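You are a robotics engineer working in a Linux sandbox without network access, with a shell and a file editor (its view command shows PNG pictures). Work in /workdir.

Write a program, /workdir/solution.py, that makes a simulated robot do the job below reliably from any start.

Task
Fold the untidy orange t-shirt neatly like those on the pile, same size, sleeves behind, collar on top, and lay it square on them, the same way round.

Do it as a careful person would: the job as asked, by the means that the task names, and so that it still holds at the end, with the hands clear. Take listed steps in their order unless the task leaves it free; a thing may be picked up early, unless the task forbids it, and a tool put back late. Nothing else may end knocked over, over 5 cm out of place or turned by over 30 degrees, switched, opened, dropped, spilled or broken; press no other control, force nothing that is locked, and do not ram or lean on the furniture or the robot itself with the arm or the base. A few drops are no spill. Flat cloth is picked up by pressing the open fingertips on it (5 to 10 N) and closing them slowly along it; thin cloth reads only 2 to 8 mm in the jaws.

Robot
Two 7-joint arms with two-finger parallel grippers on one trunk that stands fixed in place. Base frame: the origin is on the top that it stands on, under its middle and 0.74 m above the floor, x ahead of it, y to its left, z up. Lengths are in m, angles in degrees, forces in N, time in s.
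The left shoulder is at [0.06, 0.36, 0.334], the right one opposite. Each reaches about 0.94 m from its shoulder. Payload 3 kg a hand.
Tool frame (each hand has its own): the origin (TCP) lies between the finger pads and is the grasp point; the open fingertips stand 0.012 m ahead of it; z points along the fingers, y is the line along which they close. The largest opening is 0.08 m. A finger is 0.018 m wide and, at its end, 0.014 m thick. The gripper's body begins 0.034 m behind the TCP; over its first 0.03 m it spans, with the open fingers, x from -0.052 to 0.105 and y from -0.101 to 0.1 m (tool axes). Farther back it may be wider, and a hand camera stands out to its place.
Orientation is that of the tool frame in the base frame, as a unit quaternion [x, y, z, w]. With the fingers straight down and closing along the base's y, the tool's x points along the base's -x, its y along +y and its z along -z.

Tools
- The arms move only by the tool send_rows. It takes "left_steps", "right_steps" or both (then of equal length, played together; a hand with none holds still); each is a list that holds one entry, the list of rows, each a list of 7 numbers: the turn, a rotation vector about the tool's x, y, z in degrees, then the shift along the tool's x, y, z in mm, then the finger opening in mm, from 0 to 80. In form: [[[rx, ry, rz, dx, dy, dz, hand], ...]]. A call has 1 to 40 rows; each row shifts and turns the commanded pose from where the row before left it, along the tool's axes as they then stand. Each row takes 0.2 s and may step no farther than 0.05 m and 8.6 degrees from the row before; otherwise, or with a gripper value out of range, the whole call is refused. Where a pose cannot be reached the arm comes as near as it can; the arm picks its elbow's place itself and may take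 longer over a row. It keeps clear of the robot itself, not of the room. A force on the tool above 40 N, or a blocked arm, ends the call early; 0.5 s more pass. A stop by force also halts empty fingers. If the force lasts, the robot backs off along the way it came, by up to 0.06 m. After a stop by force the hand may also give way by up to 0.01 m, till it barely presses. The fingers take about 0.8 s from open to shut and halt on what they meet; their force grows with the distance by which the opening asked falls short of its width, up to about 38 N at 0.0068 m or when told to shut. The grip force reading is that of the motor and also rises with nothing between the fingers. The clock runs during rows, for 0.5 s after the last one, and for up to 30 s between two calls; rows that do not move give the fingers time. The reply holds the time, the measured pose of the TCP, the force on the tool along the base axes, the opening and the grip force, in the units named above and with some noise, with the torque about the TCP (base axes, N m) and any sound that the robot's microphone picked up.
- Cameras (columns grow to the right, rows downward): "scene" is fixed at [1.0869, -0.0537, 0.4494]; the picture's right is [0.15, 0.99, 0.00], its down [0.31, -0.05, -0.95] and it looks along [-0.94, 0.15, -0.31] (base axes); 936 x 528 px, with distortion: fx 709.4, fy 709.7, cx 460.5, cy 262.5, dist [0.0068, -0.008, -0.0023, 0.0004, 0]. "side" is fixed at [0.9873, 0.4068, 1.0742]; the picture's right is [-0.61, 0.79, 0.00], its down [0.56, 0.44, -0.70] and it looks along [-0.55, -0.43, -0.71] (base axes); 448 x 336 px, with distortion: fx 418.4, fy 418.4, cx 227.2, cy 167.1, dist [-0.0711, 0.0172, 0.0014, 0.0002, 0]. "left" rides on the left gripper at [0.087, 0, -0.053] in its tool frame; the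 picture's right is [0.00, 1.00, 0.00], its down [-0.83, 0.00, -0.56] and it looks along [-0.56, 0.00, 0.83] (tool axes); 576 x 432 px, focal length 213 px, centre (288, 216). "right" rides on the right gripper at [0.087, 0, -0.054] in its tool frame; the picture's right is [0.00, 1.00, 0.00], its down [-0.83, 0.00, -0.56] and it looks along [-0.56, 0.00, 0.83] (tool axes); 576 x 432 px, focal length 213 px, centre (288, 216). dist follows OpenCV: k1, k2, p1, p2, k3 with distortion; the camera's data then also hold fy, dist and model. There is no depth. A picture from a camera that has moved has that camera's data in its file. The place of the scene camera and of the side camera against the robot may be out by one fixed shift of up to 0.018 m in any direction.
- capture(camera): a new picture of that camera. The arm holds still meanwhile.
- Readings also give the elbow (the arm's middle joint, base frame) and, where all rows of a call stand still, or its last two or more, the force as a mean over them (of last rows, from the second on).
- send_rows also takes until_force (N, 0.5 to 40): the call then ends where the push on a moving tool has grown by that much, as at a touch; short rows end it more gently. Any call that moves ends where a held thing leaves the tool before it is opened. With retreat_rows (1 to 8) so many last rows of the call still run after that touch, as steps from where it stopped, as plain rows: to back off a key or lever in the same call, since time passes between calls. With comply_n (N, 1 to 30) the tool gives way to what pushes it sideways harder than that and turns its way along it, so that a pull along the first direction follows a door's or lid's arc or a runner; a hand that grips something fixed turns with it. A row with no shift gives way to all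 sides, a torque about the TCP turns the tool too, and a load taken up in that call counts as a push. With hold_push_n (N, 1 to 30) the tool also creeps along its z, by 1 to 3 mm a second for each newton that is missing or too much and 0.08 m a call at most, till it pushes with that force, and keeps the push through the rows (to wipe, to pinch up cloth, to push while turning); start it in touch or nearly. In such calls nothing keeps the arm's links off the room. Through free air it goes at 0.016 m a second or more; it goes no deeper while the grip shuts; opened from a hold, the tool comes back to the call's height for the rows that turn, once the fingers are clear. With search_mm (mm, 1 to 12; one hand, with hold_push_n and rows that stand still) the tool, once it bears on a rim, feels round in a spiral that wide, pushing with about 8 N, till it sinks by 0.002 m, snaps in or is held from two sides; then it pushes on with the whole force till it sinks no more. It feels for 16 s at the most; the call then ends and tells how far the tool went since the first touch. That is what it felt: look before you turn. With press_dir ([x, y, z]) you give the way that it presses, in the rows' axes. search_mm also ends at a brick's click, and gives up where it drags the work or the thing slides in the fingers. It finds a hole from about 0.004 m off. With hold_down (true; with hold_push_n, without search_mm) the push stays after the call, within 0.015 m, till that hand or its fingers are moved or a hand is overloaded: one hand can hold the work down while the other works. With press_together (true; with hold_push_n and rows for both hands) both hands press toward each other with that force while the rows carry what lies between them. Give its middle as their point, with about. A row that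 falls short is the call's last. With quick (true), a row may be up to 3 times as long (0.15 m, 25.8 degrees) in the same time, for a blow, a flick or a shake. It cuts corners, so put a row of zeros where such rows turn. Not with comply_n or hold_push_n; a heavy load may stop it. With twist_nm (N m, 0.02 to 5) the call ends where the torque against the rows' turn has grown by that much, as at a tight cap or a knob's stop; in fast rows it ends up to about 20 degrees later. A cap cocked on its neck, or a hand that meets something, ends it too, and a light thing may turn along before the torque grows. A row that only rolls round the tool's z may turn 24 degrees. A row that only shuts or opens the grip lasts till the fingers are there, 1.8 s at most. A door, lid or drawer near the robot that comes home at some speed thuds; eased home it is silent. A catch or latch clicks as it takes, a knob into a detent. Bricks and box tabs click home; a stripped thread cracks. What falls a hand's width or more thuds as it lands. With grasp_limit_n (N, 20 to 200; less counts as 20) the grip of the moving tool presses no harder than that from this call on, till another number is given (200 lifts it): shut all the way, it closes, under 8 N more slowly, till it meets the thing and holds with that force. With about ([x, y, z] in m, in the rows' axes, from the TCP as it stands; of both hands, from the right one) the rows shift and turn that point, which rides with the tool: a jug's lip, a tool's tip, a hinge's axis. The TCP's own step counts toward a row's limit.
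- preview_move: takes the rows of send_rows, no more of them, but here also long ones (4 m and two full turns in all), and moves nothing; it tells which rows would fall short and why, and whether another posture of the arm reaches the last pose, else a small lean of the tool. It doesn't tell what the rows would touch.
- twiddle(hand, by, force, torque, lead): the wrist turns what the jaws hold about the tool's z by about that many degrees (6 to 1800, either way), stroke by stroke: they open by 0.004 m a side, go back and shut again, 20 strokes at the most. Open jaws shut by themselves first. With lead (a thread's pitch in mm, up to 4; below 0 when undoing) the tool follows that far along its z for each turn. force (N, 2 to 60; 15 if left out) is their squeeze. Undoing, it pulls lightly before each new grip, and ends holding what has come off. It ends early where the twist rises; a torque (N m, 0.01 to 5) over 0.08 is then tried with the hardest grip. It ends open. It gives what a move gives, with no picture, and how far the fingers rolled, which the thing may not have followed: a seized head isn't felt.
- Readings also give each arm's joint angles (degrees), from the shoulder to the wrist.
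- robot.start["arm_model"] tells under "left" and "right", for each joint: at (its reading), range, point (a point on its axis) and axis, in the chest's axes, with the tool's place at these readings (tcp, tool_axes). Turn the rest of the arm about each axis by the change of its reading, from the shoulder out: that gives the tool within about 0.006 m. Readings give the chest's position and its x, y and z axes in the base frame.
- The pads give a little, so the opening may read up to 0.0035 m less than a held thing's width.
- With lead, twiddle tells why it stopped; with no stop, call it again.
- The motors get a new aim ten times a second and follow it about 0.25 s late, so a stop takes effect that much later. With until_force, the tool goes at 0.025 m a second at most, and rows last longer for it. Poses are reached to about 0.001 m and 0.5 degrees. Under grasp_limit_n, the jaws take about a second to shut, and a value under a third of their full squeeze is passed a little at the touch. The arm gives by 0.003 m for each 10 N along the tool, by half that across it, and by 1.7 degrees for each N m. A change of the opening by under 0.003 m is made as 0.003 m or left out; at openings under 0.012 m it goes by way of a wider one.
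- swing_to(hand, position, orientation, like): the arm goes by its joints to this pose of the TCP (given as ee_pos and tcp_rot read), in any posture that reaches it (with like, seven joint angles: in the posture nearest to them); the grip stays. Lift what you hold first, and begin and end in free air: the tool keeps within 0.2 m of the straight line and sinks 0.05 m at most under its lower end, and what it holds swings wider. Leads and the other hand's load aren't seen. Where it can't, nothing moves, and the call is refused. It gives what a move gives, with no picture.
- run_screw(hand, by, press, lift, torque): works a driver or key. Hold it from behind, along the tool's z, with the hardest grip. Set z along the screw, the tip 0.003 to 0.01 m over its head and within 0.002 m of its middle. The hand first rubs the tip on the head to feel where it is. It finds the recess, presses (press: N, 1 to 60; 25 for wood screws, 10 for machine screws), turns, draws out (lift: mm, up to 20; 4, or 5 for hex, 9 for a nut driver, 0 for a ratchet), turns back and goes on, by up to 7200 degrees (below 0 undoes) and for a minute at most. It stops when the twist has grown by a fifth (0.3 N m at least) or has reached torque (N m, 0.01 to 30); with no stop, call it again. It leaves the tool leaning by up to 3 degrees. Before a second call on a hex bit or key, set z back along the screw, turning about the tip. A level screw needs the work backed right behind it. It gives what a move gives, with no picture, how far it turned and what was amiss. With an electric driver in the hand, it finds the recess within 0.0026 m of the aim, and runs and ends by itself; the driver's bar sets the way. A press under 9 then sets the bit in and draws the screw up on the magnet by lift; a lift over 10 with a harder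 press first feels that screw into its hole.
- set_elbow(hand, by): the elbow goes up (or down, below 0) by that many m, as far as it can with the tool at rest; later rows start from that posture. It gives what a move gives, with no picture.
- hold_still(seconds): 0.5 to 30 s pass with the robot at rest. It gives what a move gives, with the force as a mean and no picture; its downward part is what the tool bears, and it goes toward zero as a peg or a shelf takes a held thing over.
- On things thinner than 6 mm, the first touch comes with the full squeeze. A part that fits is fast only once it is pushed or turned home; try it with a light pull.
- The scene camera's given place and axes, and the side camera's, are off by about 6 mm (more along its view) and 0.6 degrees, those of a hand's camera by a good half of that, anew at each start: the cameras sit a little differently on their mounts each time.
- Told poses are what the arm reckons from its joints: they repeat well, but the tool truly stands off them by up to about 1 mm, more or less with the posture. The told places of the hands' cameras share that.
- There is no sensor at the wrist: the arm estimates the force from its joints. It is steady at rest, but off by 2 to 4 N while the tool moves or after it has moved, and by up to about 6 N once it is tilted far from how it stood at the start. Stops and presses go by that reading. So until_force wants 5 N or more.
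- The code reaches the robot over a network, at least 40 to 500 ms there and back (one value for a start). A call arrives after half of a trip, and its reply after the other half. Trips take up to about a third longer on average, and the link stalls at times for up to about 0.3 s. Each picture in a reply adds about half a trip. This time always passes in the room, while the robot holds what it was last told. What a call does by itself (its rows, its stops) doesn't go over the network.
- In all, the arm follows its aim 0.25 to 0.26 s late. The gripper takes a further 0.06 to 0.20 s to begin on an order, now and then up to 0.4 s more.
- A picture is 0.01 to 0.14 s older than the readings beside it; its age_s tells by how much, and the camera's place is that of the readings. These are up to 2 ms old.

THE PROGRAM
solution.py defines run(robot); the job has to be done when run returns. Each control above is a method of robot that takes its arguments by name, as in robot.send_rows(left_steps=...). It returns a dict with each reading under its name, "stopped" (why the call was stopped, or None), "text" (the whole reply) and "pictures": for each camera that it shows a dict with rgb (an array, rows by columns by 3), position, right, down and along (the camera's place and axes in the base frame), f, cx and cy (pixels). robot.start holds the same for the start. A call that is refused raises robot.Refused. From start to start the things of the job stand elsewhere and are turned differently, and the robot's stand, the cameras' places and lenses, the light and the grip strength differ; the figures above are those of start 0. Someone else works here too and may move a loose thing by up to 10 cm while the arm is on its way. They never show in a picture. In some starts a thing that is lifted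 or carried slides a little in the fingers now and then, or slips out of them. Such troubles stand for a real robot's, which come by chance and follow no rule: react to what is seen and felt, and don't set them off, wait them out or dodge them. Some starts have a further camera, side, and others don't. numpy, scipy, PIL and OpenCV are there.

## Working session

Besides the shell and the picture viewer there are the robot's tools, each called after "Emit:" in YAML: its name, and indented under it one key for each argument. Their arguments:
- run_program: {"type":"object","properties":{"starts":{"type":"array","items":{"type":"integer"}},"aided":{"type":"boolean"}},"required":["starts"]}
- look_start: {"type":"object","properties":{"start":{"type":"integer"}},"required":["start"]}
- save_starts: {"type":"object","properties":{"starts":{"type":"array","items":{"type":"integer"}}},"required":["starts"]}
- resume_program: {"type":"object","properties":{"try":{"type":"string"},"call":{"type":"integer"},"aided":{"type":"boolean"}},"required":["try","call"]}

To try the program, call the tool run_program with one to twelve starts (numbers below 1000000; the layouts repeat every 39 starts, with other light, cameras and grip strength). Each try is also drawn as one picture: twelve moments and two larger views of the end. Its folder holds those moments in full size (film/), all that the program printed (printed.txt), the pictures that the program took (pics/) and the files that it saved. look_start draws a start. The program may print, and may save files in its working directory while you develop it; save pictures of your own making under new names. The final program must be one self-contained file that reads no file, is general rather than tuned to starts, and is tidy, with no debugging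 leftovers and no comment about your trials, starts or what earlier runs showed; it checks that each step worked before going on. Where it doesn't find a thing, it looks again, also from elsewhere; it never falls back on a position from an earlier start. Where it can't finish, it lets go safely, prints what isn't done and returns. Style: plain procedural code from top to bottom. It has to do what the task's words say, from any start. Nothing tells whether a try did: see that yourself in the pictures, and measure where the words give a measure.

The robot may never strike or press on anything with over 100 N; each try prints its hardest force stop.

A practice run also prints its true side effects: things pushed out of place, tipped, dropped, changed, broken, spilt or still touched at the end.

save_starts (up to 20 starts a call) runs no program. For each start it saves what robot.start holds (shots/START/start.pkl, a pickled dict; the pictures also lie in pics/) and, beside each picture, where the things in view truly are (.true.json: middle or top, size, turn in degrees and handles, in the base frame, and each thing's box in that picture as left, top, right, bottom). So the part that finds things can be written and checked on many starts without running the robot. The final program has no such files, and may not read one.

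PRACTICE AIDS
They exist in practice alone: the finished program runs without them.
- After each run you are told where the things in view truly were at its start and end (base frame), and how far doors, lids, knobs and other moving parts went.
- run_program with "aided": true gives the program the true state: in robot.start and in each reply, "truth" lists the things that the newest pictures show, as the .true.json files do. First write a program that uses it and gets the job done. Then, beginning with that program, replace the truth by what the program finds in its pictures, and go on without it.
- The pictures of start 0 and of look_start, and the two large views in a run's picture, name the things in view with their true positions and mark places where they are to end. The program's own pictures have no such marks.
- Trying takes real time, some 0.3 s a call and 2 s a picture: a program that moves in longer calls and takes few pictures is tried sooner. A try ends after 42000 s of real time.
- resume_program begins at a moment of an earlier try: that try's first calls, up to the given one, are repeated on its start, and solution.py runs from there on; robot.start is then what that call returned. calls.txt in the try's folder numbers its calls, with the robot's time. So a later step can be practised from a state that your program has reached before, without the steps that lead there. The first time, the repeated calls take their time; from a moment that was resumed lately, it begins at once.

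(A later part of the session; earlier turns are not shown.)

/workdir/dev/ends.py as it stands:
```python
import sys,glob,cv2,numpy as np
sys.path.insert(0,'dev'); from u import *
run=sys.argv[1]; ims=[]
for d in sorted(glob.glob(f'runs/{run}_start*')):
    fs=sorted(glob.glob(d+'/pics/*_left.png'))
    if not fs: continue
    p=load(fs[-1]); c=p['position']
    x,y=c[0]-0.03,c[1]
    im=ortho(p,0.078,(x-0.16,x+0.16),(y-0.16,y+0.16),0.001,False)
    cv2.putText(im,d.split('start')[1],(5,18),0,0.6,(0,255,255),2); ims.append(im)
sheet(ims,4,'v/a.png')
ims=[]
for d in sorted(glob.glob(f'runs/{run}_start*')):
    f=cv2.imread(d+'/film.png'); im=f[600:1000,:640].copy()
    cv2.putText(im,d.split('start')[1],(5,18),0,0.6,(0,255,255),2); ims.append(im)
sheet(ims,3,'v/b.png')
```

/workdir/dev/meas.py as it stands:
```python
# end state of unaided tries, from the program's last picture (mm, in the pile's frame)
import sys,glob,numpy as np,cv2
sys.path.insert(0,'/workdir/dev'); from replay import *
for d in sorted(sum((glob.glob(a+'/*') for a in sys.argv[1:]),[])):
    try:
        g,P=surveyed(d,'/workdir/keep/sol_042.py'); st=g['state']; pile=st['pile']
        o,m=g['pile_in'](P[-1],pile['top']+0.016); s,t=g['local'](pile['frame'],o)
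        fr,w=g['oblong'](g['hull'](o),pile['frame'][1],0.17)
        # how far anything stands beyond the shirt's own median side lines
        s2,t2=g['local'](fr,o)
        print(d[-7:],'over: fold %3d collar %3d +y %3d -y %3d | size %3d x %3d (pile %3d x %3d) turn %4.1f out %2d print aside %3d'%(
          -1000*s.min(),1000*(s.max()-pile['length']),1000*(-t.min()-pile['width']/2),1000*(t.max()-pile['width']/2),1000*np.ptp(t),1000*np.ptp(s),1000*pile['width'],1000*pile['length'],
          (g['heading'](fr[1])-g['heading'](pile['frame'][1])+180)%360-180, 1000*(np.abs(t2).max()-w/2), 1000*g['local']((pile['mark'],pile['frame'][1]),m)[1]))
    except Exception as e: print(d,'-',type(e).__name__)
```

```bash
cd /workdir; ls; ls keep | tail -30; cat dev/final.sh dev/save.sh dev/p6.sh dev/probe6.py; python dev/meas.py keep/064
```

```text
__pycache__
dev
keep
pics
runs
shots
solution.py
start0
v
050
054
064
main_013.py
main_016.py
main_023.py
main_028.py
main_030.py
main_032.py
main_042.py
main_045.py
main_049.py
main_050.py
main_054.py
main_064.py
sol_013.py
sol_016.py
sol_036.py
sol_042.py
sol_045.py
sol_046.py
sol_047.py
sol_048.py
sol_049.py
sol_050.py
sol_054.py
sol_064.py
var_023.py
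var_028.py
var_030.py
#!/bin/bash
cd /workdir; grep -v '# DBG$' dev/main.py > solution.py; python3 -m py_compile solution.py && grep -nE '\b(V|AIR|log|show|snap|DBG|traceback|finale|choose|profile|check_hem|air_outline)\b' solution.py; wc -l solution.py
#!/bin/bash
cd /workdir; for d in runs/$1_start*; do s=${d##*start}; mkdir -p keep/$1/$s; cp $d/film.png $d/calls.txt $d/printed.txt keep/$1/$s/; cp $d/pics/*left.* keep/$1/$s/; done; cp solution.py keep/sol_$1.py
#!/bin/bash
cd /workdir; cat dev/main.py dev/dbg.py dev/dbg2.py dev/var.py dev/states.py dev/res.py dev/probe6.py > solution.py; echo "X.update($1)" >> solution.py; python3 -m py_compile solution.py


def stack():
    top = state["pile"]["top"]
    state["pile"] = measure_pile(over_pile(top, state["pile"]["middle"] + [0.03, 0]), top)
    outline = see_shirt(0.014, 0.42)[0]
    frame, width = oblong(outline, [1, 0], 0.14)
    a, inset, opening = heading(frame[1]), X["inset"], X["opening"]
    choices = [{h: tips(at(frame, inset, sign * GRIP), X["z"], down(a - sign * 90, sign - 6 - more, X["lean"]), opening)
                for h, sign in SIDE.items()} for more in (0, 4, 8)]
    ready(**{h: raised(pose, 0.06) for h, pose in choices[0].items()})
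    print("pinched", pinch(choices, dict.fromkeys(SIDE, X["sweep"] * frame[1]) if X["sweep"] else {}, False), [state["reply"][h + "_width"] for h in SIDE])
    for c in ("left", "right"): snap(c, "shut")
    lay(frame)


def lay(frame):
    pile = state["pile"]
    outward, top, half = -pile["frame"][1], pile["top"], GRIP + X["tension"]
    held = local(frame, state["aim"]["left"][0][:2])[0] if not X["sweep"] else X["held"]
    lean, shift = (50, 0) if pile["middle"][0] > 0.3 else (65, -0.010)
    back, end, pitch = 0.214 + shift, 0.009 + held + shift, X["pitch"]

    def over(s, z, tilt, share):
        return {h: (np.array([*at(pile["frame"], s, -sign * half), top + z]),
                    down(heading(outward) - sign * 90, pitch[h] * share, *(tilt * outward)), 0) for h, sign in SIDE.items()}

    lifted = {h: (np.array([*at(frame, 0.03, sign * GRIP), 0.08]), state["aim"][h][1], 0) for h, sign in SIDE.items()}
    hung = {h: (np.array([*at(frame, 0.10, 0.04 + sign * half), top + 0.265]), down(heading(frame[1]) - sign * 90, pitch[h] / 2), 0)
            for h, sign in SIDE.items()}
    carry([(0.02, lifted)], [(0.03, hung)]); snap("scene", "hung")
    carry([(0.035, over(0.065, 0.265, 30, 0.7)), (0.03, over(back, 0.255, lean, 0.7))]); snap("scene", "above")
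    print("widths", [state["reply"][h + "_width"] for h in SIDE])
    path = over(back, X["touch"] - held, lean, 0.7), over((back + end) / 2 - X["midx"], X["midz"], lean / 2 + 15, 0.85), over(end, 0.04, 30, 1)
    go(step=[0.015], **{h: [poses[h] for poses in path[:1]] for h in SIDE}); snap("scene", "touch")
    go(step=X["speed"], **{h: [poses[h] for poses in path[1:]] for h in SIDE})
    path = over(end, 0.04, 30, 1), over(end - 0.025, 0.06, 30, 1), over(end - 0.03, 0.145, 30, 1)
    go(step=0.015, **{h: [(*poses[h][:2], 36) for poses in path] for h in SIDE})
    go(right=[([0.45, 0.0, 0.28], down(45, 10), 80)])


X = dict(midx=0.012, midz=0.124, touch=0.204, speed=0.02, inset=0.012, opening=40, z=0.002, lean=-5, sweep=0, tension=0.002, held=0.012, pitch={"left": -8, "right": -32})

def run(robot):
    n = begin(robot); print(n, X)
    stack(); widths("prepat")
    print("real", time.time() - T0)
064/433 over: fold  10 collar   0 +y  -5 -y  -3 | size 168 x 224 (pile 176 x 214) turn  1.0 out  1 print aside  -6
064/435 over: fold   5 collar   5 +y  -5 -y   4 | size 177 x 225 (pile 177 x 214) turn  0.5 out  0 print aside   6
064/439 over: fold   5 collar   8 +y   0 -y   3 | size 180 x 228 (pile 178 x 214) turn -0.5 out  4 print aside   0
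064/444 over: fold   9 collar   4 +y   0 -y   3 | size 180 x 226 (pile 177 x 212) turn  2.2 out  1 print aside   0
064/446 over: fold   5 collar  10 +y  -2 -y  -3 | size 172 x 230 (pile 177 x 214) turn  0.2 out  0 print aside  -1
064/447 over: fold   7 collar   8 +y  -2 -y   2 | size 179 x 229 (pile 179 x 214) turn  1.0 out  2 print aside  -2
064/449 over: fold  10 collar   0 +y  -1 -y  11 | size 188 x 227 (pile 178 x 216) turn  2.5 out  4 print aside  -1
064/452 over: fold   2 collar   8 +y  -1 -y   0 | size 176 x 225 (pile 178 x 214) turn -1.8 out  1 print aside   1
064/480 over: fold   6 collar   3 +y   5 -y   3 | size 187 x 226 (pile 178 x 215) turn  1.8 out  8 print aside  -2
064/484 over: fold  19 collar  -5 +y  -3 -y   4 | size 176 x 226 (pile 175 x 212) turn  3.2 out  5 print aside  -1
064/567 over: fold   9 collar   0 +y  -2 -y   0 | size 174 x 224 (pile 177 x 213) turn -0.5 out  1 print aside  -9
064/581 over: fold   6 collar   6 +y  -3 -y  -1 | size 173 x 227 (pile 178 x 215) turn -0.2 out  0 print aside   0
```

Emit:
run_program:
  starts: [585,586,587,588,590,592,593,594,596,598,599,604]
  aided: false

```text
start 585: the program ran to its end; ended at 225 s after 104 calls; force stops 0; side effects: none; picture: runs/065_start585/film.png
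truly, at the start (base frame, m): orange t-shirt middle [0.304, -0.005, 0.006], its own corners (two of the hem, then the upper outer ends) [[0.279, -0.062, 0.013], [0.243, 0.258, 0.013], [0.282, -0.024, 0.017], [0.384, -0.023, 0.021]], the middle of its top edge [0.242, -0.182, 0.002], 60% lying open; folded orange t-shirt middle [0.323, 0.432, 0.052], turned 90.0 degrees; folded orange t-shirt middle [0.31, 0.433, 0.031], turned 91.0 degrees; folded orange t-shirt middle [0.319, 0.43, 0.01], turned 89.0 degrees
truly, at the end (base frame, m): orange t-shirt middle [0.335, 0.429, 0.073], its own corners (two of the hem, then the upper outer ends) [[0.229, 0.38, 0.073], [0.226, 0.46, 0.067], [0.318, 0.371, 0.072], [0.319, 0.458, 0.075]], the middle of its top edge [0.22, 0.418, 0.067], 26% lying open; folded orange t-shirt middle [0.323, 0.432, 0.052], turned 90.0 degrees; folded orange t-shirt middle [0.31, 0.433, 0.031], turned 91.0 degrees; folded orange t-shirt middle [0.319, 0.43, 0.01], turned 89.0 degrees
The shirt lies folded on the pile.

start 586: the program ran to its end; ended at 239 s after 103 calls; force stops 0; side effects: none; picture: runs/065_start586/film.png
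truly, at the start (base frame, m): orange t-shirt middle [0.314, -0.012, 0.006], its own corners (two of the hem, then the upper outer ends) [[0.293, -0.071, 0.013], [0.231, 0.245, 0.013], [0.293, -0.032, 0.017], [0.395, -0.023, 0.021]], the middle of its top edge [0.266, -0.193, 0.002], 60% lying open; folded orange t-shirt middle [0.323, 0.432, 0.052], turned 90.0 degrees; folded orange t-shirt middle [0.31, 0.433, 0.031], turned 91.0 degrees; folded orange t-shirt middle [0.319, 0.43, 0.01], turned 89.0 degrees
truly, at the end (base frame, m): orange t-shirt middle [0.339, 0.432, 0.074], its own corners (two of the hem, then the upper outer ends) [[0.228, 0.395, 0.073], [0.23, 0.463, 0.074], [0.331, 0.378, 0.071], [0.323, 0.467, 0.077]], the middle of its top edge [0.224, 0.429, 0.073], 25% lying open; folded orange t-shirt middle [0.323, 0.432, 0.052], turned 90.0 degrees; folded orange t-shirt middle [0.31, 0.433, 0.031], turned 91.0 degrees; folded orange t-shirt middle [0.319, 0.43, 0.01], turned 89.0 degrees
The shirt lies folded on the pile.

start 587: the program ran to its end; ended at 205 s after 103 calls; force stops 0; side effects: none; picture: runs/065_start587/film.png
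truly, at the start (base frame, m): orange t-shirt middle [0.229, -0.015, 0.006], its own corners (two of the hem, then the upper outer ends) [[0.19, -0.063, 0.013], [0.24, 0.255, 0.013], [0.203, -0.027, 0.017], [0.302, -0.053, 0.021]], the middle of its top edge [0.122, -0.169, 0.002], 60% lying open; folded orange t-shirt middle [0.323, 0.432, 0.052], turned 90.0 degrees; folded orange t-shirt middle [0.31, 0.433, 0.031], turned 91.0 degrees; folded orange t-shirt middle [0.319, 0.43, 0.01], turned 89.0 degrees
truly, at the end (base frame, m): orange t-shirt middle [0.336, 0.43, 0.074], its own corners (two of the hem, then the upper outer ends) [[0.234, 0.39, 0.07], [0.233, 0.444, 0.07], [0.327, 0.359, 0.071], [0.311, 0.497, 0.076]], the middle of its top edge [0.224, 0.431, 0.066], 25% lying open; folded orange t-shirt middle [0.323, 0.432, 0.052], turned 90.0 degrees; folded orange t-shirt middle [0.31, 0.433, 0.031], turned 91.0 degrees; folded orange t-shirt middle [0.319, 0.43, 0.01], turned 89.0 degrees
The shirt lies folded on the pile.

start 588: the program ran to its end; ended at 189 s after 104 calls; force stops 0; side effects: none; picture: runs/065_start588/film.png
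truly, at the start (base frame, m): orange t-shirt middle [0.251, -0.003, 0.006], its own corners (two of the hem, then the upper outer ends) [[0.229, -0.061, 0.013], [0.176, 0.256, 0.013], [0.23, -0.023, 0.017], [0.333, -0.016, 0.021]], the middle of its top edge [0.199, -0.183, 0.002], 60% lying open; folded orange t-shirt middle [0.323, 0.432, 0.052], turned 90.0 degrees; folded orange t-shirt middle [0.31, 0.433, 0.031], turned 91.0 degrees; folded orange t-shirt middle [0.319, 0.43, 0.01], turned 89.0 degrees
truly, at the end (base frame, m): orange t-shirt middle [0.34, 0.434, 0.074], its own corners (two of the hem, then the upper outer ends) [[0.232, 0.405, 0.067], [0.245, 0.452, 0.077], [0.314, 0.374, 0.071], [0.318, 0.503, 0.079]], the middle of its top edge [0.225, 0.43, 0.065], 26% lying open; folded orange t-shirt middle [0.323, 0.432, 0.052], turned 90.0 degrees; folded orange t-shirt middle [0.31, 0.433, 0.031], turned 91.0 degrees; folded orange t-shirt middle [0.319, 0.43, 0.01], turned 89.0 degrees
The shirt lies folded on the pile.

start 590: the program ran to its end; ended at 224 s after 103 calls; force stops 0; side effects: none; picture: runs/065_start590/film.png
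truly, at the start (base frame, m): orange t-shirt middle [0.233, -0.03, 0.006], its own corners (two of the hem, then the upper outer ends) [[0.212, -0.088, 0.013], [0.155, 0.228, 0.013], [0.213, -0.05, 0.017], [0.315, -0.042, 0.021]], the middle of its top edge [0.183, -0.211, 0.002], 60% lying open; folded orange t-shirt middle [0.323, 0.382, 0.052], turned 90.0 degrees; folded orange t-shirt middle [0.31, 0.383, 0.031], turned 91.0 degrees; folded orange t-shirt middle [0.319, 0.38, 0.01], turned 89.0 degrees
truly, at the end (base frame, m): orange t-shirt middle [0.337, 0.387, 0.074], its own corners (two of the hem, then the upper outer ends) [[0.234, 0.357, 0.071], [0.238, 0.415, 0.069], [0.334, 0.33, 0.071], [0.315, 0.443, 0.075]], the middle of its top edge [0.222, 0.394, 0.064], 26% lying open; folded orange t-shirt middle [0.323, 0.382, 0.052], turned 90.0 degrees; folded orange t-shirt middle [0.31, 0.383, 0.031], turned 91.0 degrees; folded orange t-shirt middle [0.319, 0.38, 0.01], turned 89.0 degrees
The shirt lies folded on the pile.

start 592: the program ran to its end; ended at 204 s after 103 calls; force stops 0; side effects: none; picture: runs/065_start592/film.png
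truly, at the start (base frame, m): orange t-shirt middle [0.247, -0.004, 0.006], its own corners (two of the hem, then the upper outer ends) [[0.211, -0.054, 0.013], [0.243, 0.266, 0.013], [0.222, -0.017, 0.017], [0.322, -0.038, 0.021]], the middle of its top edge [0.149, -0.163, 0.002], 60% lying open; folded orange t-shirt middle [0.323, 0.432, 0.052], turned 90.0 degrees; folded orange t-shirt middle [0.31, 0.433, 0.031], turned 91.0 degrees; folded orange t-shirt middle [0.319, 0.43, 0.01], turned 89.0 degrees
truly, at the end (base frame, m): orange t-shirt middle [0.345, 0.43, 0.074], its own corners (two of the hem, then the upper outer ends) [[0.229, 0.392, 0.069], [0.234, 0.454, 0.071], [0.345, 0.37, 0.071], [0.33, 0.481, 0.075]], the middle of its top edge [0.231, 0.436, 0.071], 25% lying open; folded orange t-shirt middle [0.323, 0.432, 0.052], turned 90.0 degrees; folded orange t-shirt middle [0.31, 0.433, 0.031], turned 91.0 degrees; folded orange t-shirt middle [0.319, 0.43, 0.01], turned 89.0 degrees
The shirt lies folded on the pile.

start 593: the program ran to its end; ended at 204 s after 103 calls; force stops 0; side effects: none; picture: runs/065_start593/film.png
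truly, at the start (base frame, m): orange t-shirt middle [0.221, -0.012, 0.006], its own corners (two of the hem, then the upper outer ends) [[0.191, -0.066, 0.013], [0.183, 0.255, 0.013], [0.197, -0.028, 0.017], [0.299, -0.036, 0.021]], the middle of its top edge [0.144, -0.183, 0.002], 60% lying open; folded orange t-shirt middle [0.323, 0.432, 0.052], turned 90.0 degrees; folded orange t-shirt middle [0.31, 0.433, 0.031], turned 91.0 degrees; folded orange t-shirt middle [0.319, 0.43, 0.01], turned 89.0 degrees
truly, at the end (base frame, m): orange t-shirt middle [0.343, 0.437, 0.073], its own corners (two of the hem, then the upper outer ends) [[0.233, 0.405, 0.071], [0.229, 0.465, 0.073], [0.335, 0.382, 0.071], [0.334, 0.476, 0.075]], the middle of its top edge [0.231, 0.458, 0.074], 27% lying open; folded orange t-shirt middle [0.323, 0.432, 0.052], turned 90.0 degrees; folded orange t-shirt middle [0.31, 0.433, 0.031], turned 91.0 degrees; folded orange t-shirt middle [0.319, 0.43, 0.01], turned 89.0 degrees
The shirt lies folded on the pile.

start 594: the program ran to its end; ended at 203 s after 103 calls; force stops 0; side effects: none; picture: runs/065_start594/film.png
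truly, at the start (base frame, m): orange t-shirt middle [0.247, -0.031, 0.006], its own corners (two of the hem, then the upper outer ends) [[0.241, -0.093, 0.013], [0.103, 0.198, 0.013], [0.232, -0.055, 0.017], [0.328, -0.021, 0.021]], the middle of its top edge [0.245, -0.218, 0.002], 60% lying open; folded orange t-shirt middle [0.323, 0.432, 0.052], turned 90.0 degrees; folded orange t-shirt middle [0.31, 0.433, 0.031], turned 91.0 degrees; folded orange t-shirt middle [0.319, 0.43, 0.01], turned 89.0 degrees
truly, at the end (base frame, m): orange t-shirt middle [0.339, 0.43, 0.074], its own corners (two of the hem, then the upper outer ends) [[0.229, 0.386, 0.073], [0.224, 0.464, 0.073], [0.329, 0.374, 0.071], [0.312, 0.49, 0.076]], the middle of its top edge [0.227, 0.42, 0.072], 25% lying open; folded orange t-shirt middle [0.323, 0.432, 0.052], turned 90.0 degrees; folded orange t-shirt middle [0.31, 0.433, 0.031], turned 91.0 degrees; folded orange t-shirt middle [0.319, 0.43, 0.01], turned 89.0 degrees
The shirt lies folded on the pile.

start 596: the program ran to its end; ended at 222 s after 104 calls; force stops 0; side effects: none; picture: runs/065_start596/film.png
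truly, at the start (base frame, m): orange t-shirt middle [0.312, -0.024, 0.006], its own corners (two of the hem, then the upper outer ends) [[0.28, -0.078, 0.013], [0.28, 0.244, 0.013], [0.288, -0.04, 0.017], [0.39, -0.051, 0.021]], the middle of its top edge [0.23, -0.193, 0.002], 60% lying open; folded orange t-shirt middle [0.323, 0.432, 0.052], turned 90.0 degrees; folded orange t-shirt middle [0.31, 0.433, 0.031], turned 91.0 degrees; folded orange t-shirt middle [0.319, 0.43, 0.01], turned 89.0 degrees
truly, at the end (base frame, m): orange t-shirt middle [0.33, 0.432, 0.075], its own corners (two of the hem, then the upper outer ends) [[0.239, 0.384, 0.073], [0.258, 0.485, 0.08], [0.305, 0.372, 0.072], [0.297, 0.499, 0.078]], the middle of its top edge [0.218, 0.424, 0.064], 25% lying open; folded orange t-shirt middle [0.323, 0.432, 0.052], turned 90.0 degrees; folded orange t-shirt middle [0.31, 0.433, 0.031], turned 91.0 degrees; folded orange t-shirt middle [0.319, 0.43, 0.01], turned 89.0 degrees
The shirt lies folded on the pile.

start 598: the program ran to its end; ended at 193 s after 103 calls; force stops 0; side effects: none; picture: runs/065_start598/film.png
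truly, at the start (base frame, m): orange t-shirt middle [0.221, -0.02, 0.006], its own corners (two of the hem, then the upper outer ends) [[0.176, -0.062, 0.013], [0.268, 0.246, 0.013], [0.194, -0.028, 0.017], [0.288, -0.067, 0.021]], the middle of its top edge [0.095, -0.158, 0.002], 60% lying open; folded orange t-shirt middle [0.323, 0.432, 0.052], turned 90.0 degrees; folded orange t-shirt middle [0.31, 0.433, 0.031], turned 91.0 degrees; folded orange t-shirt middle [0.319, 0.43, 0.01], turned 89.0 degrees
truly, at the end (base frame, m): orange t-shirt middle [0.337, 0.43, 0.074], its own corners (two of the hem, then the upper outer ends) [[0.239, 0.404, 0.071], [0.234, 0.462, 0.068], [0.316, 0.366, 0.071], [0.305, 0.484, 0.079]], the middle of its top edge [0.221, 0.427, 0.064], 26% lying open; folded orange t-shirt middle [0.323, 0.432, 0.052], turned 90.0 degrees; folded orange t-shirt middle [0.31, 0.433, 0.031], turned 91.0 degrees; folded orange t-shirt middle [0.319, 0.43, 0.01], turned 89.0 degrees
The shirt lies folded on the pile.

start 599: the program ran to its end; ended at 199 s after 103 calls; force stops 0; side effects: none; picture: runs/065_start599/film.png
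truly, at the start (base frame, m): orange t-shirt middle [0.312, -0.024, 0.006], its own corners (two of the hem, then the upper outer ends) [[0.279, -0.076, 0.013], [0.291, 0.245, 0.013], [0.288, -0.039, 0.017], [0.389, -0.053, 0.021]], the middle of its top edge [0.225, -0.189, 0.002], 60% lying open; folded orange t-shirt middle [0.323, 0.432, 0.052], turned 90.0 degrees; folded orange t-shirt middle [0.31, 0.433, 0.031], turned 91.0 degrees; folded orange t-shirt middle [0.319, 0.43, 0.01], turned 89.0 degrees
truly, at the end (base frame, m): orange t-shirt middle [0.334, 0.432, 0.074], its own corners (two of the hem, then the upper outer ends) [[0.225, 0.393, 0.076], [0.248, 0.469, 0.08], [0.316, 0.378, 0.071], [0.306, 0.501, 0.077]], the middle of its top edge [0.221, 0.423, 0.072], 25% lying open; folded orange t-shirt middle [0.323, 0.432, 0.052], turned 90.0 degrees; folded orange t-shirt middle [0.31, 0.433, 0.031], turned 91.0 degrees; folded orange t-shirt middle [0.319, 0.43, 0.01], turned 89.0 degrees
The shirt lies folded on the pile.

start 604: the program ran to its end; ended at 192 s after 103 calls; force stops 0; side effects: none; picture: runs/065_start604/film.png
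truly, at the start (base frame, m): orange t-shirt middle [0.266, 0.005, 0.006], its own corners (two of the hem, then the upper outer ends) [[0.224, -0.041, 0.013], [0.291, 0.274, 0.013], [0.239, -0.006, 0.017], [0.337, -0.037, 0.021]], the middle of its top edge [0.152, -0.144, 0.002], 60% lying open; folded orange t-shirt middle [0.323, 0.432, 0.052], turned 90.0 degrees; folded orange t-shirt middle [0.31, 0.433, 0.031], turned 91.0 degrees; folded orange t-shirt middle [0.319, 0.43, 0.01], turned 89.0 degrees
truly, at the end (base frame, m): orange t-shirt middle [0.328, 0.429, 0.074], its own corners (two of the hem, then the upper outer ends) [[0.226, 0.38, 0.069], [0.225, 0.467, 0.067], [0.307, 0.373, 0.071], [0.298, 0.477, 0.075]], the middle of its top edge [0.219, 0.421, 0.064], 26% lying open; folded orange t-shirt middle [0.323, 0.432, 0.052], turned 90.0 degrees; folded orange t-shirt middle [0.31, 0.433, 0.031], turned 91.0 degrees; folded orange t-shirt middle [0.319, 0.43, 0.01], turned 89.0 degrees
The shirt lies folded on the pile.
```

```bash
cd /workdir; cmp solution.py keep/sol_064.py && echo same; dev/save.sh 065; python dev/meas.py keep/065; python dev/ends.py 065; cat runs/065_start*/printed.txt | sort | uniq -c
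```

```text
same
065/585 over: fold   4 collar   7 +y  -2 -y   4 | size 180 x 226 (pile 178 x 214) turn -0.5 out  3 print aside   2
065/586 over: fold   5 collar   3 +y  -1 -y   2 | size 177 x 221 (pile 176 x 212) turn  1.2 out  0 print aside   2
065/587 over: fold   5 collar   3 +y  -3 -y  -2 | size 171 x 223 (pile 177 x 214) turn  0.2 out  1 print aside  -9
065/588 over: fold   9 collar   0 +y   1 -y  -4 | size 175 x 225 (pile 178 x 215) turn -1.5 out  1 print aside  -1
065/590 over: fold   9 collar   2 +y   4 -y  -3 | size 178 x 226 (pile 177 x 214) turn  0.5 out  3 print aside  -7
065/592 over: fold  11 collar  -4 +y  -4 -y   4 | size 177 x 221 (pile 177 x 214) turn  0.5 out  1 print aside  -1
065/593 over: fold  10 collar   0 +y  11 -y  -1 | size 188 x 225 (pile 178 x 214) turn -1.0 out  4 print aside -13
065/594 over: fold   7 collar   8 +y  -4 -y   3 | size 175 x 228 (pile 176 x 212) turn  2.2 out  1 print aside   2
065/596 over: fold   3 collar   9 +y  -3 -y   0 | size 176 x 228 (pile 178 x 214) turn -1.0 out  4 print aside  -2
065/598 over: fold  10 collar   6 +y   0 -y   2 | size 182 x 233 (pile 179 x 217) turn -1.0 out  3 print aside  -1
065/599 over: fold   6 collar  11 +y  -2 -y   2 | size 178 x 232 (pile 178 x 214) turn  1.8 out  3 print aside   2
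065/604 over: fold   3 collar   9 +y  -3 -y   7 | size 181 x 226 (pile 177 x 214) turn -0.2 out  5 print aside   0
     12 The shirt lies folded on the pile.
```

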